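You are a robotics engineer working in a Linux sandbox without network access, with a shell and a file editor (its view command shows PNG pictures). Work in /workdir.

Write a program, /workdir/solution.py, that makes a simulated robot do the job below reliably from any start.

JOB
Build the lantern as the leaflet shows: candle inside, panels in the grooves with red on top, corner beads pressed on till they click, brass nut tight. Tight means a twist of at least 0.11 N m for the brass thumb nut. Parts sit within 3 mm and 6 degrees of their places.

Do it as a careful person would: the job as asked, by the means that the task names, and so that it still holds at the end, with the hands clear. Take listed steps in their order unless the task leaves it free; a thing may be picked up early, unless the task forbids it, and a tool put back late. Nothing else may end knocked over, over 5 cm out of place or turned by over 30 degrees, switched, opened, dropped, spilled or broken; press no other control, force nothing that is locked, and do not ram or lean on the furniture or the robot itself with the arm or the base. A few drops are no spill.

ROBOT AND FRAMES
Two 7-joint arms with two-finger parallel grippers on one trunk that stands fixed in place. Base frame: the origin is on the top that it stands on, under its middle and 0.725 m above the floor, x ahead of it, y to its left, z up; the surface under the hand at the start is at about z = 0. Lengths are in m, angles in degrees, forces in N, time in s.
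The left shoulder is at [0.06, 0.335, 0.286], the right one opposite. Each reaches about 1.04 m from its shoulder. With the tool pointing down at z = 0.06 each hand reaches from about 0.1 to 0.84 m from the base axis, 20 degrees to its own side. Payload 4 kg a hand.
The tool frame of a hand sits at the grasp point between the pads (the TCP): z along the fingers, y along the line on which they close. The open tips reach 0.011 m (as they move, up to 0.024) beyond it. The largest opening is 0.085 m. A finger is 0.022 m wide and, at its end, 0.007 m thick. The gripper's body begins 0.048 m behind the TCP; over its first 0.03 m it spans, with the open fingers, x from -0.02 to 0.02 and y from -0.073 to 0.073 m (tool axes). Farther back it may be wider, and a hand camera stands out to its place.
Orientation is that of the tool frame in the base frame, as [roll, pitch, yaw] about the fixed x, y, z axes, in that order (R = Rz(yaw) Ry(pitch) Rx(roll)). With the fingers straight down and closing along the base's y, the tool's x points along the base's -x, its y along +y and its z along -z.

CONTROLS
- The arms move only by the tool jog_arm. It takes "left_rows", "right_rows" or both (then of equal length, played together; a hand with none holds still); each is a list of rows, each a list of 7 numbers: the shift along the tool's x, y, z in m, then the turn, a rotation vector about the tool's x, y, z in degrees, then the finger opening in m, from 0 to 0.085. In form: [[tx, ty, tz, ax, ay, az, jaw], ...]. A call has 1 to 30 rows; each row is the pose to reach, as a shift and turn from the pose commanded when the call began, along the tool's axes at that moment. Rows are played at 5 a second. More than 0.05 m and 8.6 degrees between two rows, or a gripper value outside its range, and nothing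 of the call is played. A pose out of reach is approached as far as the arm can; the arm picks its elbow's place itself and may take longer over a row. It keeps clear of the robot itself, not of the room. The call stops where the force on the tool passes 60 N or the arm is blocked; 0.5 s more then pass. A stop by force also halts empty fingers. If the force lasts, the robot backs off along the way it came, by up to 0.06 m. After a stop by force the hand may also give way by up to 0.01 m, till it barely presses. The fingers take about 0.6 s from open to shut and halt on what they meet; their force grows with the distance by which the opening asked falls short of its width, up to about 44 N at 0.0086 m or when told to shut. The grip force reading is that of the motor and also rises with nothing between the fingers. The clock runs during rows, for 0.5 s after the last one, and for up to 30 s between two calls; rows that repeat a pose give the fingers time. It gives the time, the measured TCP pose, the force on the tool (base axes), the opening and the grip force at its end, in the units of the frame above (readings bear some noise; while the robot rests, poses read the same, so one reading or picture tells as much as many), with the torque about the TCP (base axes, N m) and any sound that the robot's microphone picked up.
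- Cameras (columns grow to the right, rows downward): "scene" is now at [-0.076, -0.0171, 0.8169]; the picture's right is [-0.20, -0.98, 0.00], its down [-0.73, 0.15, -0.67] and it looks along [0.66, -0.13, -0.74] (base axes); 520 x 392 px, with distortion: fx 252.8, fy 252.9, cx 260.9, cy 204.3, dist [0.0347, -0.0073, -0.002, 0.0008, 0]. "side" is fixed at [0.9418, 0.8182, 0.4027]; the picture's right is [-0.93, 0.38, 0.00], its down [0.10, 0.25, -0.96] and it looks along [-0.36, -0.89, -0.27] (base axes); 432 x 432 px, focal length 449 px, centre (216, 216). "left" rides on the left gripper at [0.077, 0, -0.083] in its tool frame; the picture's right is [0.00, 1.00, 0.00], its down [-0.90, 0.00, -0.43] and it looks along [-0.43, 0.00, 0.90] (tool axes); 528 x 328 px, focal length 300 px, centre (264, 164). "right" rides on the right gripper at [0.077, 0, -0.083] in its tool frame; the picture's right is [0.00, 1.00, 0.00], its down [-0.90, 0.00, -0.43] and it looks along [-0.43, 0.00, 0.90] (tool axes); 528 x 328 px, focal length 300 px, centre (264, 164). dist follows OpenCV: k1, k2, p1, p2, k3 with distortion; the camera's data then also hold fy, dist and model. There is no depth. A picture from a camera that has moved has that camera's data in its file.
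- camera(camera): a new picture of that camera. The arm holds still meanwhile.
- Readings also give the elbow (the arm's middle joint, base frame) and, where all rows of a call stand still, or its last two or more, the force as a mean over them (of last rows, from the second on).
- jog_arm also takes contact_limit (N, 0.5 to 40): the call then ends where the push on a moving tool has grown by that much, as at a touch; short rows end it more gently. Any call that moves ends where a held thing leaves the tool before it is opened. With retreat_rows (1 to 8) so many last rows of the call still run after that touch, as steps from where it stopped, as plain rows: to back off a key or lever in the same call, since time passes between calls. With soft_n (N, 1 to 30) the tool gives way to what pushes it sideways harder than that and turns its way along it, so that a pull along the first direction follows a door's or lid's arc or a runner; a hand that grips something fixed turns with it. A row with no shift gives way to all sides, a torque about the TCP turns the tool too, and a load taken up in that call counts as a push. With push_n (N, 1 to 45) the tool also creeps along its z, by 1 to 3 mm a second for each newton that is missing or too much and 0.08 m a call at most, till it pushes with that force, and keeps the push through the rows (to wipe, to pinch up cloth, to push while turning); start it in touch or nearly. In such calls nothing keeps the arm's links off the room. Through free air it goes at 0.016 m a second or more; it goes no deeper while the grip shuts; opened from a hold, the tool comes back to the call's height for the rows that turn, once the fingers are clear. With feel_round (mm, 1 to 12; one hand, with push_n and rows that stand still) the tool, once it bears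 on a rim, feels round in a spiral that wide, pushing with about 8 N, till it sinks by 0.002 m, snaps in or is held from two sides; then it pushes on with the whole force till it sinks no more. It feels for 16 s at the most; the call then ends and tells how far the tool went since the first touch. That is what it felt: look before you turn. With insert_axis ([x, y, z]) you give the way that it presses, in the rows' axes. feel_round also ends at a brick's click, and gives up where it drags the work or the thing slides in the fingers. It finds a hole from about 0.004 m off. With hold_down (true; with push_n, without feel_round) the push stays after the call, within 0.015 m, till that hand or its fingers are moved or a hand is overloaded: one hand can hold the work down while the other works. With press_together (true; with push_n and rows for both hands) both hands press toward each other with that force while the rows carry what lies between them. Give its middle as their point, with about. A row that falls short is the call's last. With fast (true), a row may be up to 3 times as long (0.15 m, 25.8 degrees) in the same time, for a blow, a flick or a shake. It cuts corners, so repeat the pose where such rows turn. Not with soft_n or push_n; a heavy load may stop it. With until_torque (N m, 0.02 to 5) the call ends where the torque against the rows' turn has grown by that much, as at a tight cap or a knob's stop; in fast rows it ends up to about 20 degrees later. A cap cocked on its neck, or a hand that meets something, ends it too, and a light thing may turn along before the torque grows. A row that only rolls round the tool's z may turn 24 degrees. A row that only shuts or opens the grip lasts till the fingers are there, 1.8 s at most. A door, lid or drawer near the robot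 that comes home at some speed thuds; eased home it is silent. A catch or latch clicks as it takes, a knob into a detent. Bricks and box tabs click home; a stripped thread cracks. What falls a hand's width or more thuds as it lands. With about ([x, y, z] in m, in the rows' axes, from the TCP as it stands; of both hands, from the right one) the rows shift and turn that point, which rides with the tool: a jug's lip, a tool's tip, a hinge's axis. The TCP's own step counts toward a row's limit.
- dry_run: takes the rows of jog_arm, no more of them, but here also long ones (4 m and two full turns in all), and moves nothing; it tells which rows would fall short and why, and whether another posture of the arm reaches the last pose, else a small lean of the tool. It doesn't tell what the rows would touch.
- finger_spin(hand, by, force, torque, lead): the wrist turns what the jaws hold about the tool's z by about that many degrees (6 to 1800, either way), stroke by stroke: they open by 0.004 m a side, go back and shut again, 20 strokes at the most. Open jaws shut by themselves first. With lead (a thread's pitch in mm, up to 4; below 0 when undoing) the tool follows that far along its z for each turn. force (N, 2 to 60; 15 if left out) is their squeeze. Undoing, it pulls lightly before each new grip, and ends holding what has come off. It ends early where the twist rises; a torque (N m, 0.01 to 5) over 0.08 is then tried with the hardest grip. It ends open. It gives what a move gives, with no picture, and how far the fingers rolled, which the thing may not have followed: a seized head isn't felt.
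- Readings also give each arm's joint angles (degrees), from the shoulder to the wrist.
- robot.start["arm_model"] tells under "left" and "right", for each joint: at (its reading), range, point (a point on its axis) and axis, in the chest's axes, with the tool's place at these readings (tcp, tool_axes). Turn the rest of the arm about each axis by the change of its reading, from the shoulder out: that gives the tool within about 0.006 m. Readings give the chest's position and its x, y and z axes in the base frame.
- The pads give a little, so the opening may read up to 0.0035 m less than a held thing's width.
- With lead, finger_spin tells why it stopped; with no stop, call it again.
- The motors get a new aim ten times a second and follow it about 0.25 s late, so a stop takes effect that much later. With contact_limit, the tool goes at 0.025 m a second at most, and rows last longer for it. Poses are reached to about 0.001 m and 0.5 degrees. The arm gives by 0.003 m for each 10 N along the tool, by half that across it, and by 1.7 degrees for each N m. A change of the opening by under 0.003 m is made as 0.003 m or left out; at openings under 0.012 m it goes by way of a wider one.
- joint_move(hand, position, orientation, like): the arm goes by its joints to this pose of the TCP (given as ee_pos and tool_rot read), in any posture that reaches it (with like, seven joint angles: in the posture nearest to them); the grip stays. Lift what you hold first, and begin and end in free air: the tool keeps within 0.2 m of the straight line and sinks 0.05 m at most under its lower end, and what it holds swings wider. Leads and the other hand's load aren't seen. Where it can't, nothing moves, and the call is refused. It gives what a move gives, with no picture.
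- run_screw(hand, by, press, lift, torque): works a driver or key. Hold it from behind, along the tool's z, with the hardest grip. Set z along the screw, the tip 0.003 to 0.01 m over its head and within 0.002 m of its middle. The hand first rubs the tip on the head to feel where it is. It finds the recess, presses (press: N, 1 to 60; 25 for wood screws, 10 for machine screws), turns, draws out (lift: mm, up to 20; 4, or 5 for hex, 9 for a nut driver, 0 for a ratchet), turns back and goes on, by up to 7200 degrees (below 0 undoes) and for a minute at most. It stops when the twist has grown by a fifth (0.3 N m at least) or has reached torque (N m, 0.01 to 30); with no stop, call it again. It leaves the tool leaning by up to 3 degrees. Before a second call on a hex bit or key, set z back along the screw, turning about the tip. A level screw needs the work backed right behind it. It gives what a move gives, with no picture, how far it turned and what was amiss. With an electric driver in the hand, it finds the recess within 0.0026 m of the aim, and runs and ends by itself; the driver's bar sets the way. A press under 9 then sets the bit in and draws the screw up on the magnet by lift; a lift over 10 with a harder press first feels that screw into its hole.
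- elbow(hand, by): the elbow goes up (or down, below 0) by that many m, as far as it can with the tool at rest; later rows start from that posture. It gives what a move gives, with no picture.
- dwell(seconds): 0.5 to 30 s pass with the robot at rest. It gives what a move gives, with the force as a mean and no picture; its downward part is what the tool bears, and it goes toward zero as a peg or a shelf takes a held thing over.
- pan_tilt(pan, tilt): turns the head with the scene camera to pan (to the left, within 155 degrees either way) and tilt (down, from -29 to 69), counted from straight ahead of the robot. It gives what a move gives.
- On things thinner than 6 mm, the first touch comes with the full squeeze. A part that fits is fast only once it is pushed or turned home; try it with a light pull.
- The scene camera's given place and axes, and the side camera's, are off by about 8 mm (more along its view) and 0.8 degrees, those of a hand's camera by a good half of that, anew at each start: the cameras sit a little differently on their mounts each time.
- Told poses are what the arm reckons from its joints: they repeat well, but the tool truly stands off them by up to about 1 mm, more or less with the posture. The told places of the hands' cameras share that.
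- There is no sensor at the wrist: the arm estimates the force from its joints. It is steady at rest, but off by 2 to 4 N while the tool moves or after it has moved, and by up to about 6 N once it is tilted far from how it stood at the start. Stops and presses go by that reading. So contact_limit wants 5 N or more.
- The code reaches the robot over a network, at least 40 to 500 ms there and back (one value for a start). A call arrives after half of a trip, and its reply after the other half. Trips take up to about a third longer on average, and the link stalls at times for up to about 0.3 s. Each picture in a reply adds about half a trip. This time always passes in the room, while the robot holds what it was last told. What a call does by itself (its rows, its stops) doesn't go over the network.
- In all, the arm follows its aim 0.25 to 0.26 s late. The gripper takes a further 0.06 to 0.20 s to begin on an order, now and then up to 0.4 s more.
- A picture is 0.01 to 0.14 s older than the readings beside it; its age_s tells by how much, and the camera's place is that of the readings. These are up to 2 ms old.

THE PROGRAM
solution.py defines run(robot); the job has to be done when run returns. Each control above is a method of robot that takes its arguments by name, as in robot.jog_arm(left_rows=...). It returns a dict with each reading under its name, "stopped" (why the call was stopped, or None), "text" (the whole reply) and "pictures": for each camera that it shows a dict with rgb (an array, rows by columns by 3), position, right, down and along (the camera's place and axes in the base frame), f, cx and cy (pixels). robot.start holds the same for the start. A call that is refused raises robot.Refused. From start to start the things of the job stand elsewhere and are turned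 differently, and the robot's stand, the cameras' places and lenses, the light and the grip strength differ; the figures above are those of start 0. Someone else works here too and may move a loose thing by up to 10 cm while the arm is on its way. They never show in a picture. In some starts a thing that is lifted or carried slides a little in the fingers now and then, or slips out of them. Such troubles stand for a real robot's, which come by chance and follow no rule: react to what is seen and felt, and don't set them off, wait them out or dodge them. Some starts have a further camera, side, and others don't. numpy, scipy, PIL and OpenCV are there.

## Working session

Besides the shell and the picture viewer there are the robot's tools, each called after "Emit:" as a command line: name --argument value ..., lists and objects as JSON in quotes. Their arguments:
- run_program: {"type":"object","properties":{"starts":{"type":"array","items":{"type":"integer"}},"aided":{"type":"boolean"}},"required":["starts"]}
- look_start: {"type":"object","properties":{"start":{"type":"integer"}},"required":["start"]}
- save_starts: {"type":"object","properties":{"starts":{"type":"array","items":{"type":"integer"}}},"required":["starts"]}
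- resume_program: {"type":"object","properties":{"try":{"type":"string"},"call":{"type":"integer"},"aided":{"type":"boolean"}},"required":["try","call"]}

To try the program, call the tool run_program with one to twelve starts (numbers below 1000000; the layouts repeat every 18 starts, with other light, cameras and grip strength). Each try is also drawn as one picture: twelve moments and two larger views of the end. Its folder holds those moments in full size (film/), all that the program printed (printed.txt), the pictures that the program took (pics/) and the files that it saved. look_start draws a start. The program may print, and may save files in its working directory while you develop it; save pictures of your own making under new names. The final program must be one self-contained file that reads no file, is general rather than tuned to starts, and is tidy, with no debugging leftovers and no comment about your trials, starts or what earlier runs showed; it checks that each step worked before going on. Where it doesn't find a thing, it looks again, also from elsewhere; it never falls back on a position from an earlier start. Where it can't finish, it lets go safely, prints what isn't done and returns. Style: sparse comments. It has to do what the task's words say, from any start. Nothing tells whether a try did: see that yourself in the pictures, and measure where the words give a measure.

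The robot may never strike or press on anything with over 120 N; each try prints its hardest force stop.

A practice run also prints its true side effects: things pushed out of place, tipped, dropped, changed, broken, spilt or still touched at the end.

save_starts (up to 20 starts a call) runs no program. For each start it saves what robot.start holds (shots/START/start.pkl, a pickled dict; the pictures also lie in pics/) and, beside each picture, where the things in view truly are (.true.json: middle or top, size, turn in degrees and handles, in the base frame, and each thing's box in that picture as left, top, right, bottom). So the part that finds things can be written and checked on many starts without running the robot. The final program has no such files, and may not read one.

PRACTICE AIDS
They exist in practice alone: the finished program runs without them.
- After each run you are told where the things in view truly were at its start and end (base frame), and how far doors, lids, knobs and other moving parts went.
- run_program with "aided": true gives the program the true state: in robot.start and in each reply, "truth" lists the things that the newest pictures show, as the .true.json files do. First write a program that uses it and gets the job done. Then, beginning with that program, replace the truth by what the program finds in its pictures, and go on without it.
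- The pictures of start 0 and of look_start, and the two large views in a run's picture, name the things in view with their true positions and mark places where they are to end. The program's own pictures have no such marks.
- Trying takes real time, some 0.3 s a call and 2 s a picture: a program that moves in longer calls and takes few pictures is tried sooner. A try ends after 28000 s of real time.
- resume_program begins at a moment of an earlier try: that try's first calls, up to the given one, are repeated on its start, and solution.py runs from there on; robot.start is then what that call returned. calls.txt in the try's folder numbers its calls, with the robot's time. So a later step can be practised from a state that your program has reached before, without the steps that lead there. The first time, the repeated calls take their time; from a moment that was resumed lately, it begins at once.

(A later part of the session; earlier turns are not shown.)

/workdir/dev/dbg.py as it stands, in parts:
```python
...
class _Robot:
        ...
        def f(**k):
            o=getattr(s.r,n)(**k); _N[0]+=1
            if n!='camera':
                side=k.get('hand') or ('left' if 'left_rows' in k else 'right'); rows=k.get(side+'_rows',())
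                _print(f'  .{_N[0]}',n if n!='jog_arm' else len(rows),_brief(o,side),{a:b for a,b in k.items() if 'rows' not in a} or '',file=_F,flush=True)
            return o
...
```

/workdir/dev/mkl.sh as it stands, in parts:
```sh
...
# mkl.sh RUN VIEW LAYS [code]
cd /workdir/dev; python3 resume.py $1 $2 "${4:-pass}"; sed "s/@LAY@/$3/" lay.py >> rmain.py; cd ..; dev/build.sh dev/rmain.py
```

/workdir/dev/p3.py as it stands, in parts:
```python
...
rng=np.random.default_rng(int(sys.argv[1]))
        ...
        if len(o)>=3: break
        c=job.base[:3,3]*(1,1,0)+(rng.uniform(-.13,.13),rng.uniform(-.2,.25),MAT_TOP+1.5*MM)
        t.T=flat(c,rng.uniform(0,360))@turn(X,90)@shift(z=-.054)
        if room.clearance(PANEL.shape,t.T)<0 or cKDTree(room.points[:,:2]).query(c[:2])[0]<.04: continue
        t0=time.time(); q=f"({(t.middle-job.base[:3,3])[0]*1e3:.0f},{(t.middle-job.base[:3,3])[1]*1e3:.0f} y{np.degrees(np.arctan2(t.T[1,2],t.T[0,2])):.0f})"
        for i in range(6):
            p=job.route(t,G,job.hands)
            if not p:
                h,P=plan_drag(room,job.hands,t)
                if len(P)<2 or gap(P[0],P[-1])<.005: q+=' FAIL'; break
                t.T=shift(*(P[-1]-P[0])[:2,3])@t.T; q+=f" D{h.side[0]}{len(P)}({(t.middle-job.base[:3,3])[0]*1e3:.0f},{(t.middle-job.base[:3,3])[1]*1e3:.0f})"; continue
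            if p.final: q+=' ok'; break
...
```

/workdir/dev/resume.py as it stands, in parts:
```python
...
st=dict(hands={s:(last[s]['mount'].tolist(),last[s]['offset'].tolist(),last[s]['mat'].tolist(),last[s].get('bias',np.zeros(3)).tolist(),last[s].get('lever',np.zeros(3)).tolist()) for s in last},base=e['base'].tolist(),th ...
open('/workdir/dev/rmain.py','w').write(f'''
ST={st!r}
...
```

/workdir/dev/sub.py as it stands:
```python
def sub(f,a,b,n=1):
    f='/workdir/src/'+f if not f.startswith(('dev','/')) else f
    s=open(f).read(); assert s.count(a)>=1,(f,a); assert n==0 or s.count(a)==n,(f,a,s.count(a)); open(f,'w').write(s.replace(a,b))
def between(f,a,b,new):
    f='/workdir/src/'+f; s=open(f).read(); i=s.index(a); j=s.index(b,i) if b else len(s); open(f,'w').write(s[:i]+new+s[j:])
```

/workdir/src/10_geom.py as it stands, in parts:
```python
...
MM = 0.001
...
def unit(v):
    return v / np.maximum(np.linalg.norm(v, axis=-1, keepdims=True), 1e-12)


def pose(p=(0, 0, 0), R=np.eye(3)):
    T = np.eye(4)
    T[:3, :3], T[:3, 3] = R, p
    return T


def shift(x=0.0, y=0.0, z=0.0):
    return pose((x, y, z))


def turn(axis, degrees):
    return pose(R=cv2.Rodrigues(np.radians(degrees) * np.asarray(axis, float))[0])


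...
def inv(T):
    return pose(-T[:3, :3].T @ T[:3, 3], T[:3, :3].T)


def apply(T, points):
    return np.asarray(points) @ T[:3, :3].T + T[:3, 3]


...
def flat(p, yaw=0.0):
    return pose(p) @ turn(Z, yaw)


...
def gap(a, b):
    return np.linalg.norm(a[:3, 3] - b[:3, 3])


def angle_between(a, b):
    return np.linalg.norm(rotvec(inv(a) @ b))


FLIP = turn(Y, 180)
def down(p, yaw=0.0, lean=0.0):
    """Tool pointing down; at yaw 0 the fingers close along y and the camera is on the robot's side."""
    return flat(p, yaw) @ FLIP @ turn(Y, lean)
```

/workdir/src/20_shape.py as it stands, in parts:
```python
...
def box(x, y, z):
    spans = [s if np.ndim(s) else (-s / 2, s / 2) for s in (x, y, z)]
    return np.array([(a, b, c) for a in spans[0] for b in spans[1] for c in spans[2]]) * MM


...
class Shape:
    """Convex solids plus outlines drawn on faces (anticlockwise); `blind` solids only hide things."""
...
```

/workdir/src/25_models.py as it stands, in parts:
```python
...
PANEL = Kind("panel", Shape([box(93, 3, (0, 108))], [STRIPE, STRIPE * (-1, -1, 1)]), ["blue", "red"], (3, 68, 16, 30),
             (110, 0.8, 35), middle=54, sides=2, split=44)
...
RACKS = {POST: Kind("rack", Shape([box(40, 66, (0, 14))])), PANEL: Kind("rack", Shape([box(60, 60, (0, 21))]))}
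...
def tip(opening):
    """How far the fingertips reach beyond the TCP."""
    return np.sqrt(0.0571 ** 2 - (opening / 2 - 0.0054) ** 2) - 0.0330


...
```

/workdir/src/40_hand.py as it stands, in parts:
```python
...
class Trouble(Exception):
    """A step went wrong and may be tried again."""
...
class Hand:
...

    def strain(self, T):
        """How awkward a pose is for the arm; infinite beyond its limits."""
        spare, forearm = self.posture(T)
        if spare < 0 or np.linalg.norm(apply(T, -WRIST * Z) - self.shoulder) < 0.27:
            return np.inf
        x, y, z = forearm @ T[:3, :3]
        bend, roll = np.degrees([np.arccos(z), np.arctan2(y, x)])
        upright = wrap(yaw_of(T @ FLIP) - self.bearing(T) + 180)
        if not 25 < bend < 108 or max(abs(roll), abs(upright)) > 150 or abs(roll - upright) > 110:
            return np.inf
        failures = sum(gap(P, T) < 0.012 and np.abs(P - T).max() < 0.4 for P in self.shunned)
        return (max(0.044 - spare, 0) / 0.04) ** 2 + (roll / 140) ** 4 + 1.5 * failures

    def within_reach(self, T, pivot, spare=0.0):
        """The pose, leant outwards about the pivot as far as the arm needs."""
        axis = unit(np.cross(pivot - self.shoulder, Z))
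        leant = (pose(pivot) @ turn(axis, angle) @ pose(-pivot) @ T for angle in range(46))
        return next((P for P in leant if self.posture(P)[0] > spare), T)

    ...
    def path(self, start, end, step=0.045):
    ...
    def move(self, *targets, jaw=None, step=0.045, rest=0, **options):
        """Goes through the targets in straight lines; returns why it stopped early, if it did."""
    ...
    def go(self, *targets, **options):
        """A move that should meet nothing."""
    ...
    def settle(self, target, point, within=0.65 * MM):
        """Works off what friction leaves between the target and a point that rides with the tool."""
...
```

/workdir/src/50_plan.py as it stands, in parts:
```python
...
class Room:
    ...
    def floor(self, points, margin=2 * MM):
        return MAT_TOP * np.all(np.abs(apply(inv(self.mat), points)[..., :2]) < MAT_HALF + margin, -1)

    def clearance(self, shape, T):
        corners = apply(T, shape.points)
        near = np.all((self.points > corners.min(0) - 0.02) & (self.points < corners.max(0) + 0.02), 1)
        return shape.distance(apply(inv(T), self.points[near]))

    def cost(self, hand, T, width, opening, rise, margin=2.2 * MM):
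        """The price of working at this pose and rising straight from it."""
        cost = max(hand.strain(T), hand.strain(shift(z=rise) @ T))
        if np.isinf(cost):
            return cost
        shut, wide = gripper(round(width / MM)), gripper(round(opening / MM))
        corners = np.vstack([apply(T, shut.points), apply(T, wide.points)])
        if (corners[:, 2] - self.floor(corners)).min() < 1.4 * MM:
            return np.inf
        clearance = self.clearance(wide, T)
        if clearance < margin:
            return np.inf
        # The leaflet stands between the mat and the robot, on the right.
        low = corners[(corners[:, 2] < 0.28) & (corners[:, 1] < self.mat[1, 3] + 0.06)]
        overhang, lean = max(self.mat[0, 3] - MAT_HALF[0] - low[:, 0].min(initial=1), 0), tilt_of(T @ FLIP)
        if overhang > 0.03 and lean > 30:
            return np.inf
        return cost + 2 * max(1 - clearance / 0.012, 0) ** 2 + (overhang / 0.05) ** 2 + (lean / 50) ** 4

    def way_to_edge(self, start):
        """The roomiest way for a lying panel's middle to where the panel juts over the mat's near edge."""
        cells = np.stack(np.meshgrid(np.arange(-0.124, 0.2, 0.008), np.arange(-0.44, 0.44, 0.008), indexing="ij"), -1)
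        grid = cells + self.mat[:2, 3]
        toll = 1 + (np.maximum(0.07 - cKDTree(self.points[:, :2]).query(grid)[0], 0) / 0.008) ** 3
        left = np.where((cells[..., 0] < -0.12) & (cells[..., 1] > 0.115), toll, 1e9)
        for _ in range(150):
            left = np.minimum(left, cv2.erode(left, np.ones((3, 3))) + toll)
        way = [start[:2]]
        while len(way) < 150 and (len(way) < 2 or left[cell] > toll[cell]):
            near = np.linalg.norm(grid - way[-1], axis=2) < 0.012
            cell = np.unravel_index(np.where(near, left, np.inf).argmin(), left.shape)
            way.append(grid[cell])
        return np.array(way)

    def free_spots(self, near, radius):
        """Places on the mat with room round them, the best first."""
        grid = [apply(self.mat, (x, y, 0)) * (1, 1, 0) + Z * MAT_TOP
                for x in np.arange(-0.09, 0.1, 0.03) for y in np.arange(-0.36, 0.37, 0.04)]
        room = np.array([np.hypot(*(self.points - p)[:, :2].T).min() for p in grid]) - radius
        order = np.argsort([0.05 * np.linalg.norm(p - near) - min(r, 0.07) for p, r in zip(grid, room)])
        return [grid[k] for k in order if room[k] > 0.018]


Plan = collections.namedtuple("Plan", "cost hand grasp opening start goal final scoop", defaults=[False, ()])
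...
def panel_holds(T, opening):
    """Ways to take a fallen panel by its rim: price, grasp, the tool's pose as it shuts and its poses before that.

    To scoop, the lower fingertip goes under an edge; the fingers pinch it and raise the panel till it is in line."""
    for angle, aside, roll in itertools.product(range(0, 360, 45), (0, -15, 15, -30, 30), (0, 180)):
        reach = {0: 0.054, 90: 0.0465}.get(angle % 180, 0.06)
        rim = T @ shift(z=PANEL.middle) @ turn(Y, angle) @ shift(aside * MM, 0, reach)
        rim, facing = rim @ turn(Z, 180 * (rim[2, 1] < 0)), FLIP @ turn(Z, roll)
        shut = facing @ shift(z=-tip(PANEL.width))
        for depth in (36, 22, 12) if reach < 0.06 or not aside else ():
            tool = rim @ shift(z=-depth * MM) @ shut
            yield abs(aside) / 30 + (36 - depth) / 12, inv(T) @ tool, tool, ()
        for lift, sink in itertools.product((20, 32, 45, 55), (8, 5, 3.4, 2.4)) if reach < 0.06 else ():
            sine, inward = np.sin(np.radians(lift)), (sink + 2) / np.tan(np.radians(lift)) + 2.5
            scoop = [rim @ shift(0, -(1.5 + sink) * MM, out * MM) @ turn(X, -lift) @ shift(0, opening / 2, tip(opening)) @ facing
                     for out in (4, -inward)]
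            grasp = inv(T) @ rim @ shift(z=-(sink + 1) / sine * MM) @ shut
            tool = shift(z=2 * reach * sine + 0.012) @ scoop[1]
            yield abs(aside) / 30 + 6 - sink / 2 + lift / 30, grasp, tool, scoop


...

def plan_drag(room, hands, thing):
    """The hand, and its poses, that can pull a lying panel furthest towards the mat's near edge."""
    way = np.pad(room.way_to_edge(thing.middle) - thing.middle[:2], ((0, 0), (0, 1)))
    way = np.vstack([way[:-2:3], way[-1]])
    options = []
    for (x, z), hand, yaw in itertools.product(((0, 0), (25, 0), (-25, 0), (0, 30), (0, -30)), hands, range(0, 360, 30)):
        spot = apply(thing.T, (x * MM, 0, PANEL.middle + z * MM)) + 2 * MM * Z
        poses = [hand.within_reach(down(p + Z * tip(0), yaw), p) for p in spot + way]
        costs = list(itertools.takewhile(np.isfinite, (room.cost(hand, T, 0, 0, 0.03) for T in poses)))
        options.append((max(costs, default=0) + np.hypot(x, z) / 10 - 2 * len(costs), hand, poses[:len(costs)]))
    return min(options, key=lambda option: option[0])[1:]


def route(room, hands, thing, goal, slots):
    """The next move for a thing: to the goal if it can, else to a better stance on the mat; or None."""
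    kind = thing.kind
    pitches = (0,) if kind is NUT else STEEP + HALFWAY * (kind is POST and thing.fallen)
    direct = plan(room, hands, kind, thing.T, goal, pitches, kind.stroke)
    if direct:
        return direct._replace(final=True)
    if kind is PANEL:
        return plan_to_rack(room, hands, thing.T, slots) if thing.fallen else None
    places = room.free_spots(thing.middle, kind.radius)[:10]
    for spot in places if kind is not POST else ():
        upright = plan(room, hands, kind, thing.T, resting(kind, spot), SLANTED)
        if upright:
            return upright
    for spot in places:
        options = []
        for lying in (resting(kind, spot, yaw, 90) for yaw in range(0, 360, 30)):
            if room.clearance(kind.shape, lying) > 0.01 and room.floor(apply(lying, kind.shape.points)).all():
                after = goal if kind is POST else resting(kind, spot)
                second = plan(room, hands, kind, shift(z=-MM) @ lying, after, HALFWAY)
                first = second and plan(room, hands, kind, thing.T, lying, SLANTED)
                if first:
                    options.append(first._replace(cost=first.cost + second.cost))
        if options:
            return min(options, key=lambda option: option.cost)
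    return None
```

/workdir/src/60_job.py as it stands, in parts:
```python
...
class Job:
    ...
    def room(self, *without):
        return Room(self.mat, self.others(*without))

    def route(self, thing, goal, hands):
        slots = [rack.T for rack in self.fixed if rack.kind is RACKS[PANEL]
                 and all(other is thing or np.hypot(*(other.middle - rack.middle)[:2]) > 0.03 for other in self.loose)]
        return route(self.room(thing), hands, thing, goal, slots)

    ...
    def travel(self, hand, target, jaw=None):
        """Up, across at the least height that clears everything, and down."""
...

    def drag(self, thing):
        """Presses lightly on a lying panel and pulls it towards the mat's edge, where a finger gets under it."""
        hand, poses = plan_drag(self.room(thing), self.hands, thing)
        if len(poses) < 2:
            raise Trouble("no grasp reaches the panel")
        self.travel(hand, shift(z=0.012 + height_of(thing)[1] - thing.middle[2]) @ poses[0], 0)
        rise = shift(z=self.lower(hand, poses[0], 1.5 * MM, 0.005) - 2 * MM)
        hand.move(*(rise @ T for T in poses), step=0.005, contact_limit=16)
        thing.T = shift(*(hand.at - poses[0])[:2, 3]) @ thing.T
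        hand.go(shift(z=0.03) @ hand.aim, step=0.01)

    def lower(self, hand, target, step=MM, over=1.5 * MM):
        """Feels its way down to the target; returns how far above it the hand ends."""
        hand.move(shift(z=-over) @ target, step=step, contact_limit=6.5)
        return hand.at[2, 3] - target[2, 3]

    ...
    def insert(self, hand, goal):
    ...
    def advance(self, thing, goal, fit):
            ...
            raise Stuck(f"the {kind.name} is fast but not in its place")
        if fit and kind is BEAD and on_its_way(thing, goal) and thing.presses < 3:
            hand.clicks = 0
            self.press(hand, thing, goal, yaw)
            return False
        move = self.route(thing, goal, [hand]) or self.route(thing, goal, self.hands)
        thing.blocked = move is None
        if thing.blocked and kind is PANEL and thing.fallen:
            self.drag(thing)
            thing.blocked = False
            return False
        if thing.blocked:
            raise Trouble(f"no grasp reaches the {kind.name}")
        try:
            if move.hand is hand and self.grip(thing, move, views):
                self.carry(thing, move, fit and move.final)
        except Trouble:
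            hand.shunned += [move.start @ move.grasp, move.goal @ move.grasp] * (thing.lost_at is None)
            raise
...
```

```bash
cd /workdir; cut -c1-200 runs/032_start57/trace.txt | grep -v "check" | sed -n 32,100p
```

```text
  .31 5 t628.1 l at [518.5,105.0,311.2] [-179.7,-20.4,-0.2] F[0.1,2.5,0.5] o85.3 j[49,16,22,91,5,56,-31] sw-7 ez0.69  
  .33 3 t629.7 l at [518.4,49.3,310.9] [-179.6,-20.4,-0.2] F[1.6,1.3,0.3] o85.3 j[55,21,23,85,4,59,-36] sw-9 ez0.68  
  .35 5 t631.9 l at [397.8,139.2,309.6] [-179.9,-25.3,-0.2] F[-0.2,2.8,-2.0] o85.3 j[64,-2,21,114,23,52,-55] sw1 ez0.71  
  .37 5 t634.0 l at [518.1,230.1,310.4] [-179.8,-20.4,-0.3] F[-0.3,1.7,-0.3] o85.3 j[44,10,34,100,-1,52,-11] sw-7 ez0.70  
#38 v10 base 0.738 709 [-0.5  0.6] -0.058
#38 v10 landed 0.004
#38 v10 fallen panel 0.851 [378.1 142.   10.7] 89.262
  .39 8 t642.9 l at [498.7,499.4,331.4] [-179.9,-0.2,-0.1] F[-1.7,2.8,0.0] o85.3 j[5,25,42,76,-16,86,36] sw-20 ez0.67  
  .40 19 t648.3 r at [378.2,140.3,111.2] [-179.7,0.0,44.7] F[0.5,3.3,-0.1] o85.3 j[56,45,0,76,-1,59,-10] sw-1 ez0.58  
  .42 9 t651.0 r at [377.8,140.2,110.7] [179.9,0.1,118.7] F[0.5,1.2,-1.0] o85.3 j[47,47,-17,76,14,60,53] sw-14 ez0.58  
  .43 2 t652.1 r at [378.3,140.5,111.2] [-180.0,-0.3,135.0] F[0.3,3.3,0.8] o85.3 j[44,47,-21,75,18,61,67] sw-17 ez0.57  
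  .45 8 t654.7 r at [378.2,140.1,110.8] [-180.0,0.1,-165.0] F[-1.3,0.4,-0.4] o85.3 j[38,51,-36,75,30,64,118] sw-29 ez0.56  
#46 v13 seen panel 0.84 [377.1 140.3  10.6] 90.429 [0.73, 0.94, 0.87]
  .47 elbow t662.4 r at [378.4,140.4,110.9] [-180.0,0.2,-165.1] F[1.3,0.2,-0.4] o85.3 j[52,46,-6,76,6,59,135] sw-6 ez0.58 ['right hand out of reach,approached as far as the arm can: row 1'] {'hand': '
  .48 9 t664.9 r at [327.9,138.7,117.1] [-179.9,-0.1,122.5] F[1.7,0.6,-1.8] o20.1 j[68,42,13,83,-11,57,71] sw8 ez0.60  
  .49 11 t668.2 r at [305.5,138.1,40.9] [144.4,0.1,90.2] F[-1.1,1.7,2.9] o20.1 j[104,53,34,102,19,26,-9] sw26 ez0.54  
#50 v14 seen panel 0.7 [377.3 140.4  12.1] 89.65 [0.76, 0.74, 0.5, 0.81]
  .51 3 t670.1 r at [312.8,138.4,34.6] [145.5,0.1,90.4] F[-2.2,-0.8,2.4] o20.1 j[102,53,33,102,19,26,-8] sw25 ez0.54  {'contact_limit': 7}
  .52 1 t671.0 r at [314.0,138.3,32.1] [145.5,0.0,90.4] F[-1.8,2.2,1.4] o20.1 j[101,53,33,102,19,25,-8] sw25 ez0.54  
  .53 1 t671.9 r at [314.3,139.1,32.2] [145.5,0.1,90.4] F[-1.4,0.3,1.6] o20.1 j[101,53,33,102,19,25,-8] sw25 ez0.54  
  .54 1 t672.8 r at [314.3,140.0,33.1] [145.5,0.1,90.4] F[0.1,-0.5,0.8] o20.1 j[101,53,33,102,19,26,-8] sw25 ez0.54  
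  .55 3 t674.0 r at [314.2,139.6,29.1] [145.5,0.1,90.4] F[-0.5,0.5,1.3] o20.1 j[101,54,33,102,19,25,-8] sw25 ez0.53  {'contact_limit': 6.5}
  .56 5 t675.7 r at [324.1,140.4,29.8] [145.5,0.1,90.4] F[-0.9,1.2,1.5] o20.1 j[100,54,33,101,20,25,-7] sw25 ez0.53  {'contact_limit': 7}
  .57 2 t677.2 r at [323.9,140.2,30.5] [145.1,0.1,90.3] F[-2.3,0.5,1.8] o9.2 j[100,54,33,101,20,25,-8] sw25 ez0.53  
#57 v14 scoop -2.946 9.2
  .58 21 t682.1 r at [325.4,140.0,133.1] [145.6,0.1,90.4] F[-2.1,2.2,-0.9] o3.1 j[100,41,32,99,21,37,-2] sw20 ez0.60  
  .59 1 t683.0 r at [325.5,139.9,132.9] [145.5,0.1,90.4] F[-1.9,2.2,-0.8] o3.1 j[100,41,32,99,21,37,-2] sw20 ez0.60  
#59 v14 move panel right False False 7.8
  .60 3 t684.2 r at [310.3,139.8,156.7] [145.6,0.0,90.4] F[-0.3,0.6,-1.7] o3.1 j[102,38,32,98,22,41,-2] sw19 ez0.61  
  .61 15 t688.1 r at [400.4,190.5,232.7] [179.9,0.1,29.6] F[0.5,-1.2,-0.9] o3.1 j[67,48,28,49,-21,87,-17] sw21 ez0.56  
  .62 elbow t689.5 r at [400.1,190.6,232.8] [179.9,0.1,29.7] F[-0.5,2.4,-0.8] o3.1 j[64,48,19,48,-14,86,-20] sw13 ez0.57 ['right hand out of reach,approached as far as the arm can: row 1'] {'hand': 'r
  .63 7 t692.3 r at [444.8,218.1,187.3] [180.0,0.1,-0.5] F[-0.4,-0.1,-0.6] o3.1 j[61,58,22,35,-19,89,-49] sw17 ez0.51  
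  .64 2 t694.1 r at [444.9,216.8,185.1] [180.0,0.1,-0.4] F[-0.9,0.7,0.5] o3.1 j[61,58,22,36,-19,88,-48] sw17 ez0.51  
  .65 1 t695.0 r at [445.2,216.8,185.6] [179.9,0.1,-0.5] F[-1.3,0.1,-0.8] o3.1 j[61,58,22,36,-19,88,-48] sw17 ez0.51  
  .66 29 t699.4 r at [445.3,216.7,155.2] [179.9,0.1,-0.5] F[0.2,1.3,1.5] o3.1 j[61,59,22,40,-19,84,-48] sw17 ez0.50 ['stopped in row 18 (right hand): touch'] {'contact_limit': 6.5}
#66 v14 left rack 0 19.685
  .67 2 t700.5 r at [445.1,215.8,159.5] [180.0,0.1,-0.5] F[-0.5,0.8,0.0] o3.1 j[61,58,22,40,-19,84,-48] sw17 ez0.51  
  .68 16 t702.2 r at [445.1,215.9,155.2] [179.9,0.1,-0.5] F[-0.4,1.1,1.9] o3.1 j[61,59,22,40,-19,84,-48] sw17 ez0.50 ['stopped in row 5 (right hand): touch'] {'contact_limit': 6.5}
#68 v14 left rack 1 19.685
  .69 2 t703.3 r at [445.8,216.0,159.0] [180.0,0.5,-0.5] F[0.6,0.9,-2.4] o3.1 j[61,59,22,39,-19,84,-48] sw17 ez0.50  
  .70 1 t704.2 r at [445.3,217.4,158.6] [180.0,0.6,-0.5] F[-0.3,-0.6,-0.5] o3.1 j[61,59,22,39,-19,85,-48] sw17 ez0.50  
  .71 1 t705.1 r at [445.6,218.4,159.9] [-179.9,0.5,-0.4] F[-1.1,0.5,-0.8] o3.1 j[61,59,22,38,-19,85,-48] sw17 ez0.50  
  .72 1 t706.0 r at [446.4,216.7,159.3] [-179.9,0.5,-0.5] F[-0.4,1.6,0.0] o2.7 j[61,59,21,39,-19,85,-48] sw17 ez0.50  
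  .73 16 t707.7 r at [446.1,217.7,155.4] [-179.9,0.5,-0.5] F[0.3,0.0,2.9] o3.1 j[61,59,21,39,-19,84,-48] sw17 ez0.50 ['stopped in row 5 (right hand): touch'] {'contact_limit': 6.5}
#73 v14 left rack -1 19.885
  .74 2 t708.8 r at [444.3,213.9,159.2] [-180.0,0.0,-0.4] F[-1.5,0.4,-0.3] o3.1 j[61,58,22,41,-18,83,-48] sw17 ez0.51  
  .75 1 t709.6 r at [445.2,213.6,159.0] [-180.0,0.1,-0.5] F[-1.0,-0.1,-0.4] o3.1 j[61,58,22,41,-18,83,-48] sw17 ez0.51  
  .76 1 t710.5 r at [445.2,214.4,158.8] [-180.0,0.1,-0.5] F[-2.2,-0.7,-0.4] o3.1 j[61,58,22,41,-18,84,-48] sw17 ez0.51  
  .77 16 t712.3 r at [445.5,214.5,155.4] [-180.0,0.1,-0.5] F[0.3,-0.7,2.7] o3.1 j[61,58,21,41,-18,83,-48] sw17 ez0.51 ['stopped in row 5 (right hand): touch'] {'contact_limit': 6.5}
#77 v14 left rack 2 19.885
  .78 2 t713.4 r at [445.0,218.2,159.0] [-180.0,0.0,-0.4] F[-1.5,-0.5,0.8] o3.1 j[61,59,21,40,-18,84,-48] sw17 ez0.50  
  .79 16 t717.1 r at [445.2,218.6,135.2] [-180.0,0.1,-0.5] F[0.4,1.8,2.0] o3.1 j[61,60,21,42,-18,81,-48] sw16 ez0.50 ['stopped in row 15 (right hand): touch'] {'contact_limit': 6.5}
#79 v14 left rack -2 -0.315
  .80 2 t718.4 r at [445.2,218.6,135.0] [-180.0,0.1,-0.5] F[0.4,1.8,1.5] o20.1 j[61,60,21,42,-18,81,-48] sw17 ez0.50  
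  .81 2 t719.5 r at [445.2,218.8,151.9] [-179.9,0.0,-0.4] F[1.5,1.1,-1.1] o20.1 j[61,59,21,40,-18,83,-48] sw16 ez0.50  
  .82 20 t724.4 r at [498.3,-501.4,327.6] [-179.8,0.0,-0.3] F[-1.9,1.7,-1.2] o85.3 j[2,24,38,76,-15,85,34] sw18 ez0.67  
  .83 elbow t725.8 l at [500.0,499.0,331.5] [-179.9,-0.2,-0.1] F[-2.5,1.7,-2.1] o85.3 j[-1,23,32,75,-12,85,32] sw-15 ez0.67 ['left hand out of reach,approached as far as the arm can: row 1'] {'hand': 
  .84 9 t728.3 l at [438.4,212.6,153.5] [-180.0,-0.3,44.5] F[1.1,2.1,0.1] o85.3 j[40,24,31,110,-16,49,-46] sw-13 ez0.67  
  .86 9 t731.9 l at [438.1,223.1,153.4] [-179.9,-0.3,-29.2] F[0.7,1.8,0.6] o85.3 j[24,22,11,110,-5,47,19] sw-4 ez0.68  
  .87 2 t732.9 l at [438.2,224.6,153.6] [-179.8,-0.3,-45.7] F[1.3,1.4,-0.6] o85.3 j[20,22,6,110,-3,47,34] sw-2 ez0.68  
#88 v16 seen panel 0.9 [443.2 216.5  63.6] 2.32 [0.89, 0.93]
  .89 7 t736.2 l at [444.5,218.1,155.1] [178.0,7.4,-1.1] F[0.6,2.3,-0.7] o16.7 j[26,28,17,102,-13,59,-1] sw-8 ez0.66  
#90 v17 seen panel 0.9 [443.2 216.5  63.6] 2.343 [0.88, 0.93, 0.94]
  .91 16 t740.5 l at [444.2,217.5,93.0] [178.0,7.5,-1.2] F[0.2,2.6,0.3] o16.7 j[24,34,15,106,-15,49,1] sw-8 ez0.64  {'contact_limit': 7}
  .92 1 t741.4 l at [444.7,217.5,90.1] [178.0,7.4,-1.2] F[-1.3,2.1,0.3] o16.7 j[24,34,15,106,-15,49,1] sw-8 ez0.63  
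  .93 1 t742.5 l at [444.9,217.7,89.9] [177.6,7.4,-1.1] F[-0.3,2.9,0.7] o3.1 j[23,34,15,106,-16,49,2] sw-8 ez0.63  
#93 v17 move panel left True True 2.6
  .94 3 t743.7 l at [444.9,218.3,118.7] [177.5,7.4,-1.3] F[0.1,1.1,0.2] o2.7 j[25,31,18,105,-16,53,2] sw-9 ez0.64  
  .95 13 t747.3 l at [501.1,-37.8,257.2] [-179.9,7.5,-0.8] F[0.4,2.1,0.8] o2.7 j[44,44,16,51,-14,93,-31] sw-10 ez0.59  
```

```bash
cd /workdir/dev; cat > /tmp/e4.py <<'EOF'
import sys; sys.path.insert(0,'/workdir/dev')
from sub import *
between('50_plan.py','    def way_to_edge','    def free_spots','''    def way_to_edge(self):
        """A function that tells how hard it is to get a lying panel from a spot to the mat's near edge."""
        cells = np.stack(np.meshgrid(np.arange(-0.128, 0.2, 0.008), np.arange(-0.44, 0.44, 0.008), indexing="ij"), -1)
        grid = cells + self.mat[:2, 3]
        toll = 1 + (np.maximum(0.06 - cKDTree(self.points[:, :2]).query(grid)[0], 0) / 0.008) ** 3
        left = np.where((cells[..., 0] < -0.125) & (cells[..., 1] > 0.115), toll, 1e9)
        for _ in range(150):
            left = np.minimum(left, cv2.erode(left, np.ones((3, 3))) + toll)
        return lambda spot: left.flat[np.linalg.norm(grid - spot[:2], axis=2).argmin()]

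''')
between('50_plan.py','def plan_drag','def route','''def plan_push(room, hands, thing):
    """The push on an edge that takes a lying panel furthest towards the mat's near edge: hand, first pose and shift."""
    left, bulk = room.way_to_edge(), Shape([box(93, 24, (0, 108))])
    least = min(room.clearance(bulk, thing.T), MM) - 1.5 * MM
    best = left(thing.middle) - 0.5, None
    for angle, slant in itertools.product(range(0, 360, 90), (0, -12, 12, -24, 24)):
        out = unit((thing.T @ turn(Y, angle))[:3, 2] * (1, 1, 0))
        way = apply(turn(Z, slant), -out)
        shifts = list(itertools.takewhile(lambda T: (T @ thing.middle_pose)[0, 3] > room.mat[0, 3] - 0.132
                                          and room.clearance(bulk, T @ thing.T) > least,
                                          (pose(way * length) for length in np.arange(0, 0.24, 0.004))))
        spot = thing.middle + way * ((0.0465 if angle % 180 else 0.054) + 0.011) / (way @ out)
        spot[2] = room.floor(spot) + 2 * MM
        for hand, side in itertools.product(hands, (-90, 90)):
            first = hand.within_reach(down(spot + Z * tip(0), np.degrees(np.arctan2(out[1], out[0])) + side), spot, 0.02)
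            costs = itertools.takewhile(np.isfinite, (room.cost(hand, T @ first, 0, 0, 0.03) for T in shifts))
            for T, cost in zip(shifts, itertools.accumulate(costs, max)):
                total = left(apply(T, thing.middle)) + (cost + abs(slant) / 12) / 10
                best = min(best, (total, (hand, first, T)), key=lambda option: option[0])
    return best[1]


''')
sub('50_plan.py',"(T @ thing.middle_pose)[0, 3]","apply(T, thing.middle)[0]")
between('60_job.py','    def drag(self, thing):','    def lower','''    def push(self, thing):
        """Pushes a lying panel towards the mat's edge, where a finger gets under it."""
        found = plan_push(self.room(thing), self.hands, thing)
        if found is None:
            raise Trouble("no grasp reaches the panel")
        hand, first, way = found
        self.travel(hand, shift(z=0.012) @ first, 0)
        hand.settle(shift(z=0.012) @ first, Z * tip(0))
        start = shift(z=self.lower(hand, first, 1.5 * MM, 0.006)) @ first
        hand.move(pose(unit(way[:3, 3]) * 4 * MM) @ way @ start, step=0.004, contact_limit=8)
        moved = (hand.at - first)[:3, 3] * (1, 1, 0)
        thing.T = pose(moved - unit(moved) * 4 * MM) @ thing.T
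        hand.go(pose(0.03 * Z - unit(moved) * 4 * MM) @ hand.aim, step=0.01)

''')
sub('60_job.py','''            self.drag(thing)
            thing.blocked = False
''','''            self.push(thing)
            thing.blocked = False
''')
sub('40_hand.py','def strain(self, T):','def strain(self, T, most_roll=150):')
sub('40_hand.py','max(abs(roll), abs(upright)) > 150','max(abs(roll), abs(upright)) > most_roll')
sub('50_plan.py','margin=2.2 * MM):','margin=2.2 * MM, most_roll=150):')
sub('50_plan.py','max(hand.strain(T), hand.strain(shift(z=rise) @ T))','max(hand.strain(P, most_roll) for P in (T, shift(z=rise) @ T))')
between('50_plan.py','    for angle, aside, roll in itertools.product(range(0, 360, 45)','def plan_push','''    edges = itertools.product(range(0, 360, 90), (0, -15, 15, -30, 30), (0, -22, 22))
    for angle, aside, skew in [*edges, *((angle, 0, 0) for angle in range(45, 360, 90))]:
        reach = {0: 0.054, 90: 0.0465}.get(angle % 180, 0.06)
        rim = T @ shift(z=PANEL.middle) @ turn(Y, angle) @ shift(aside * MM, 0, reach) @ turn(Y, skew)
        rim, price = rim @ turn(Z, 180 * (rim[2, 1] < 0)), abs(aside) / 30 + abs(skew) / 15
        for facing in FLIP, FLIP @ turn(Z, 180):
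            shut = facing @ shift(z=-tip(PANEL.width))
            for depth in 36, 22, 12:
                tool = rim @ shift(z=-depth * MM) @ shut
                yield price + (36 - depth) / 12, inv(T) @ tool, tool, ()
            for lift, sink in itertools.product((20, 32, 45, 55), (8, 5, 3.4, 2.4)) if reach < 0.06 else ():
                sine, inward = np.sin(np.radians(lift)), (sink + 2) / np.tan(np.radians(lift)) + 2.5
                pad = turn(X, -lift) @ shift(0, opening / 2, tip(opening)) @ facing
                scoop = [rim @ shift(0, -(1.5 + sink) * MM, out * MM) @ pad for out in (4 + abs(skew) / 5, -inward)]
                grasp = inv(T) @ rim @ shift(z=-(sink + 1) / sine * MM) @ shut
                yield price + 6 - sink / 2 + lift / 30, grasp, shift(z=2 * reach * sine + 0.012) @ scoop[1], scoop


def plan_to_rack(room, hands, T, slots, opening=0.02):
    """The best way to stand a fallen panel in the rack, with its red end as near the top as may be; or None."""
    # A panel whose red end points at the robot is the easier to turn up.
    stances = [(price, slot @ shift(z=height) @ turn(Y, angle) @ turn(Z, spin) @ shift(z=-PANEL.middle))
               for angle, height, price in ((0, 0.054, 0), (-90, 0.0465, 15), (90, 0.0465, 30), (180, 0.054, 45))
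               for slot in slots for spin in (0, 180)]
    now = min((price for price, goal in stances if gap(T, goal) < 0.025 and angle_between(T, goal) < 20), default=np.inf)
    cost = lambda hand, P, rise=0: room.cost(hand, P, PANEL.width, opening, rise, most_roll=168)
    best = Plan(np.inf, *[None] * 5)
    for (price, grasp, tool, scoop), hand in itertools.product(sorted(panel_holds(T, opening), key=lambda hold: hold[0]), hands):
        for P in (*scoop[::-1], tool, (scoop[0] if scoop else tool) @ shift(z=-0.03)):
            price += cost(hand, P) / 2 if price < best.cost and tool[2, 2] < -0.5 else np.inf
        for extra, goal in stances:
            if extra < now and price + extra < best.cost and (goal @ grasp)[2, 2] < -0.5:
                option = Plan(price + extra + cost(hand, goal @ grasp, 0.04), hand, grasp, opening, tool @ inv(grasp), goal, scoop=scoop)
                best = min(best, option, key=lambda option: option.cost)
    return best if best.hand else None


''')
sub('dev/p3.py'.replace('dev/','/workdir/dev/'),'''                h,P=plan_drag(room,job.hands,t)
                if len(P)<2 or gap(P[0],P[-1])<.005: q+=' FAIL'; break
                t.T=shift(*(P[-1]-P[0])[:2,3])@t.T; q+=f" D{h.side[0]}{len(P)}(''','''                f=plan_push(room,job.hands,t)
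                if not f: q+=' FAIL'; break
                h=f[0]; t.T=f[2]@t.T; q+=f" P{h.side[0]}(''')
sub('/workdir/dev/p3.py','for i in range(6):','for i in range(10):')
sub('/workdir/dev/p3.py','if room.clearance(PANEL.shape,t.T)<0 or','if room.clearance(Shape([box(93,24,(0,108))]),t.T)<0 or')
EOF
python3 /tmp/e4.py; (timeout 550 python3 p3.py 1 18 20 21 > /tmp/o1 2>&1 &  timeout 550 python3 p3.py 2 22 23 27 > /tmp/o2 2>&1; wait); cat /tmp/o1 /tmp/o2
```

```text
0 0 [ 0.55 -0.04] 
   (-124,103 y-119) r22S-90/t35>k1t0 r2g-45/t45>k0t45 ok 1s
   (116,92 y121) Pr(116,96) FAIL 2s
   (128,-181 y-152) r25S68/t35>k1t22 r2g45/t45>k0t45 ok 1s
0 2 [ 0.55 -0.04] 
   (-28,120 y-178) Pr(-124,117) r8S-0/t35>k0t0 ok 1s
   (-129,30 y171) Pr(-117,109) r7S-0/t35>k0t0 ok 1s
   (-127,88 y-7) r53S180/t35>k2t0 r32g135/t45>k1t45 l17g90/t0>k1t0 r2g45/t45>k0t45 ok 4s
2 0 [ 0.55 -0.08] 
   (127,68 y118) r55S158/t35>k2t22 r32g135/t45>k1t45 r16g90/t0>k1t0 r2g45/t45>k0t45 ok 4s
   (118,100 y20) r27S-112/t35>k1t22 r2g-45/t45>k0t45 ok 1s
   (114,-192 y-138) Pr(245,-75) r7S-0/t35>k0t0 ok 1s
2 2 [ 0.55 -0.08] 
   (-113,106 y-117) r22S-90/t35>k1t0 r2g-45/t45>k0t45 ok 1s
   (129,89 y50) FAIL 1s
   (92,-167 y173) Pr(100,-194) Pr(252,-180) r9S-22/t35>k0t22 ok 2s
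3 0 [0.5  0.01] 
   (104,-185 y23) Pr(259,-17) l23S90/t35>k1t0 r2g45/t45>k0t45 ok 2s
   (80,-162 y42) Pr(245,-11) l38S68/t35>k1t22 r16g90/t0>k1t0 r2g45/t45>k0t45 ok 5s
   (100,-161 y3) Pr(274,-116) l27S112/t35>k1t22 r2g45/t45>k0t45 ok 2s
3 2 [0.5  0.01] 
   (108,-180 y-135) r25S68/t35>k1t22 r2g45/t45>k0t45 ok 1s
   (118,86 y93) Pl(114,101) FAIL 1s
   (123,102 y49) Pl(116,99) FAIL 2s
4 0 [0.55 0.01] 
   (85,-150 y-69) Pr(114,-122) r9S-22/t35>k0t22 ok 1s
   (120,-173 y-15) Pr(112,-122) FAIL 2s
   (122,-180 y-132) Pr(93,-114) Pr(101,-105) FAIL 3s
4 2 [0.55 0.01] 
   (83,-147 y-102) Pr(86,-131) FAIL 2s
   (120,-194 y-166) Pr(100,-112) Pr(104,-111) Pr(103,-107) FAIL 4s
   (-118,80 y87) r24S68/t35>k1t22 r2g45/t45>k0t45 ok 1s
5 0 [0.55 0.01] 
   (110,92 y-56) Pl(110,96) FAIL 2s
   (-101,115 y-180) r10S-0/t35>k0t0 ok 0s
   (126,-105 y2) Pr(142,-65) r25S-90/t35>k1t0 r2g-45/t45>k0t45 ok 1s
5 2 [0.55 0.01] 
   (128,-77 y90) FAIL 1s
   (114,-115 y-157) Pr(232,-92) l9S-0/t35>k0t0 ok 2s
   (121,-90 y-126) Pr(188,4) r9S22/t35>k0t22 ok 1s
9 0 [0.5  0.16] 
   (-128,-138 y47) Pl(-99,-126) Pl(-34,-185) Pr(110,-271) Pr(125,-265) Pr(142,-275) Pr(246,-164) l38S68/t35>k1t22 Pl(-71,199) FAIL 12s
   (-8,-149 y-178) Pl(10,-156) Pl(44,-292) Pr(266,-236) l7S-0/t35>k0t0 ok 5s
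   (-34,-143 y-169) Pl(24,-157) Pr(44,-263) Pr(272,-220) l7S-0/t35>k0t0 ok 4s
9 2 [0.5  0.16] 
   (-17,-145 y162) Pl(20,-157) Pl(12,-166) FAIL 3s
   (-113,-171 y117) FAIL 1s
   (51,-198 y-44) Pl(132,-275) Pr(251,-194) l26S-112/t35>k1t22 Pl(-71,311) FAIL 6s
```

```bash
cd /workdir/dev; cat xland.py | head -30; cat > /tmp/e5.py <<'EOF'
import sys; sys.path.insert(0,'/workdir/dev')
from sub import *
between('50_plan.py','    def way_to_edge','    def free_spots','')
between('50_plan.py','def plan_push','def route','''def pushes(room, hands, T):
    """Straight pushes on the edges of a lying panel, each as long as it can be: hand, first pose and shift."""
    middle, bulk = apply(T, Z * PANEL.middle), Shape([box(93, 24, (0, 108))])
    least = min(room.clearance(bulk, T), 0) - 3 * MM
    free = lambda way: room.floor(apply(way, middle), -0.016) and room.clearance(bulk, way @ T) > least
    for angle, slant in itertools.product(range(0, 360, 90), (0, -12, 12, -24, 24)):
        out = unit((T @ turn(Y, angle))[:3, 2] * (1, 1, 0))
        way = apply(turn(Z, slant), -out)
        ways = list(itertools.takewhile(free, (pose(way * length) for length in np.arange(0.004, 0.27, 0.004))))
        spot = middle + way * ((0.0465 if angle % 180 else 0.054) + 0.011) / (way @ out)
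        spot[2], options = room.floor(spot) + 2 * MM, []
        for hand, side in itertools.product(hands, (-90, 90)):
            first = hand.within_reach(down(spot + Z * tip(0), np.degrees(np.arctan2(out[1], out[0])) + side), spot, 0.02)
            costs = list(itertools.takewhile(np.isfinite, (room.cost(hand, P @ first, 0, 0, 0.03) for P in [np.eye(4), *ways])))
            if len(costs) > 4:
                options.append((max(costs) - len(costs), (hand, first, ways[len(costs) - 2])))
        if options:
            yield min(options, key=lambda option: option[0])[1]


def plan_push(room, hands, T, slots, depth=2):
    """The price and first push of the best way to where a lying panel juts over the mat's edge and can be scooped."""
    options = []
    for push in pushes(room, hands, T):
        scoop = plan_to_rack(room, hands, push[2] @ T, slots)
        options.append((scoop.cost if scoop else np.inf, push))
    if depth > 1 and all(np.isinf(price) for price, _ in options):
        options = [(plan_push(room, hands, push[2] @ T, slots, depth - 1)[0], push) for _, push in options[::2]]
    return min(options, key=lambda option: option[0], default=(np.inf, None))


''')
sub('60_job.py','''        found = plan_push(self.room(thing), self.hands, thing)
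        if found is None:
            raise Trouble("no grasp reaches the panel")
        hand, first, way = found
''','''        price, push = plan_push(self.room(thing), self.hands, thing.T, self.slots(thing))
        if np.isinf(price):
            raise Trouble("no grasp reaches the panel")
        hand, first, way = push
''')
between('60_job.py','    def route(self','    # -----','''    def slots(self, thing):
        """The poses of the rack's slots that no other thing takes up."""
        return [rack.T for rack in self.fixed if rack.kind is RACKS[PANEL]
                and all(other is thing or np.hypot(*(other.middle - rack.middle)[:2]) > 0.03 for other in self.loose)]

    def route(self, thing, goal, hands):
        return route(self.room(thing), hands, thing, goal, self.slots(thing))

''')
sub('/workdir/dev/p3.py','''f=plan_push(room,job.hands,t)
                if not f:''','''c,f=plan_push(room,job.hands,t.T,job.slots(t))
                if np.isinf(c):''')
sub('/workdir/dev/p3.py','Shape([box(93,24,(0,108))]),t.T)<0 or','Shape([box(93,24,(0,108))]),t.T)<-.003 or')
sub('/workdir/dev/p3.py','rng.uniform(-.13,.13),rng.uniform(-.2,.25)','rng.uniform(-.12,.12),rng.uniform(-.15,.2)')
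EOF
python3 /tmp/e5.py; (timeout 550 python3 p3.py 1 18 20 21 > /tmp/o1 2>&1 &  timeout 550 python3 p3.py 2 22 23 27 > /tmp/o2 2>&1; wait); cat /tmp/o1 /tmp/o2
```

```text
_rev=Job.review
def _r(self,step):
    old=list(self.loose); self.search_table=lambda views=(),first_row=0: self.take_stock(views,0.5)
    _rev(self,step)
    for t in self.loose:
        if t not in old: t.blocked=True; note('LANDED',t.middle*1e3-self.base[:3,3]*(1e3,1e3,0),tilt_of(t.T),t.T[:3,2],t.T[:3,1])
    if not DROPS: raise Stuck('end')
Job.review=_r
0 0 [ 0.55 -0.04] 
   (111,104 y105) FAIL 1s
   (-114,86 y-119) r23S-90/t45>k1t0 r2g-45/t45>k0t45 ok 1s
   (1,125 y16) FAIL 3s
0 2 [ 0.55 -0.04] 
   (-51,124 y0) Pr(-127,123) r52S180/t35>k2t0 r32g-135/t45>k1t45 l17g-90/t0>k1t0 r2g-45/t45>k0t45 ok 8s
   (115,106 y-151) FAIL 1s
   (-111,119 y-4) r52S180/t35>k2t0 r32g-135/t45>k1t45 l17g-90/t0>k1t0 r2g-45/t45>k0t45 ok 4s
2 0 [ 0.55 -0.08] 
   (-103,118 y-106) Pr(-118,116) r22S-90/t35>k1t0 r2g-45/t45>k0t45 ok 2s
   (-43,116 y-178) Pl(-91,115) Pr(-106,111) r7S-0/t35>k0t0 ok 14s
   (117,96 y-164) FAIL 1s
2 2 [ 0.55 -0.08] 
   (-118,44 y94) Pr(-129,83) r8S-0/t35>k0t0 ok 4s
   (-108,99 y-129) r23S-90/t35>k1t0 r2g-45/t45>k0t45 ok 1s
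   (-116,76 y-112) r40S-112/t45>k1t22 r16g-90/t0>k1t0 r2g-45/t45>k0t45 ok 1s
3 0 [0.5  0.01] 
   (-109,113 y35) r39S112/t35>k1t22 r16g90/t0>k1t0 r2g45/t45>k0t45 ok 3s
   (119,-104 y-111) FAIL 1s
   (-117,112 y-175) r8S-0/t35>k0t0 ok 0s
3 2 [0.5  0.01] 
   (-101,121 y-28) r53S180/t35>k2t0 r32g-135/t45>k1t45 l17g-90/t0>k1t0 r2g-45/t45>k0t45 ok 4s
   (-112,118 y75) r23S90/t35>k1t0 r2g45/t45>k0t45 ok 1s
   (-43,124 y178) Pr(-127,126) r7S-0/t35>k0t0 ok 4s
4 0 [0.55 0.01] 
   (-117,-46 y-86) FAIL 3s
   (111,-129 y-15) FAIL 9s
   (112,-135 y-132) FAIL 6s
4 2 [0.55 0.01] 
   (111,-145 y-166) Pr(124,-135) r24S68/t35>k1t22 r2g45/t45>k0t45 ok 7s
   (119,-137 y62) FAIL 6s
   (113,-116 y67) FAIL 2s
5 0 [0.55 0.01] 
   (119,110 y28) FAIL 1s
   (-9,127 y16) FAIL 2s
   (-119,114 y-100) r24S-68/t35>k1t22 r2g-45/t45>k0t45 ok 1s
5 2 [0.55 0.01] 
   (120,-102 y-0) Pr(129,-80) r25S-90/t35>k1t0 r2g-45/t45>k0t45 ok 3s
   (-112,108 y-165) r9S-22/t35>k0t22 ok 0s
   (-118,113 y-75) r39S-112/t35>k1t22 l17g-90/t0>k1t0 r2g-45/t45>k0t45 ok 2s
9 0 [0.5  0.16] 
   (-106,-107 y46) FAIL 17s
   (-105,-128 y105) FAIL 23s
   (-63,-137 y175) FAIL 33s
9 2 [0.5  0.16] 
   (-114,-70 y107) FAIL 9s
   (-118,-137 y-88) FAIL 15s
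   (-105,-121 y-104) FAIL 8s
```

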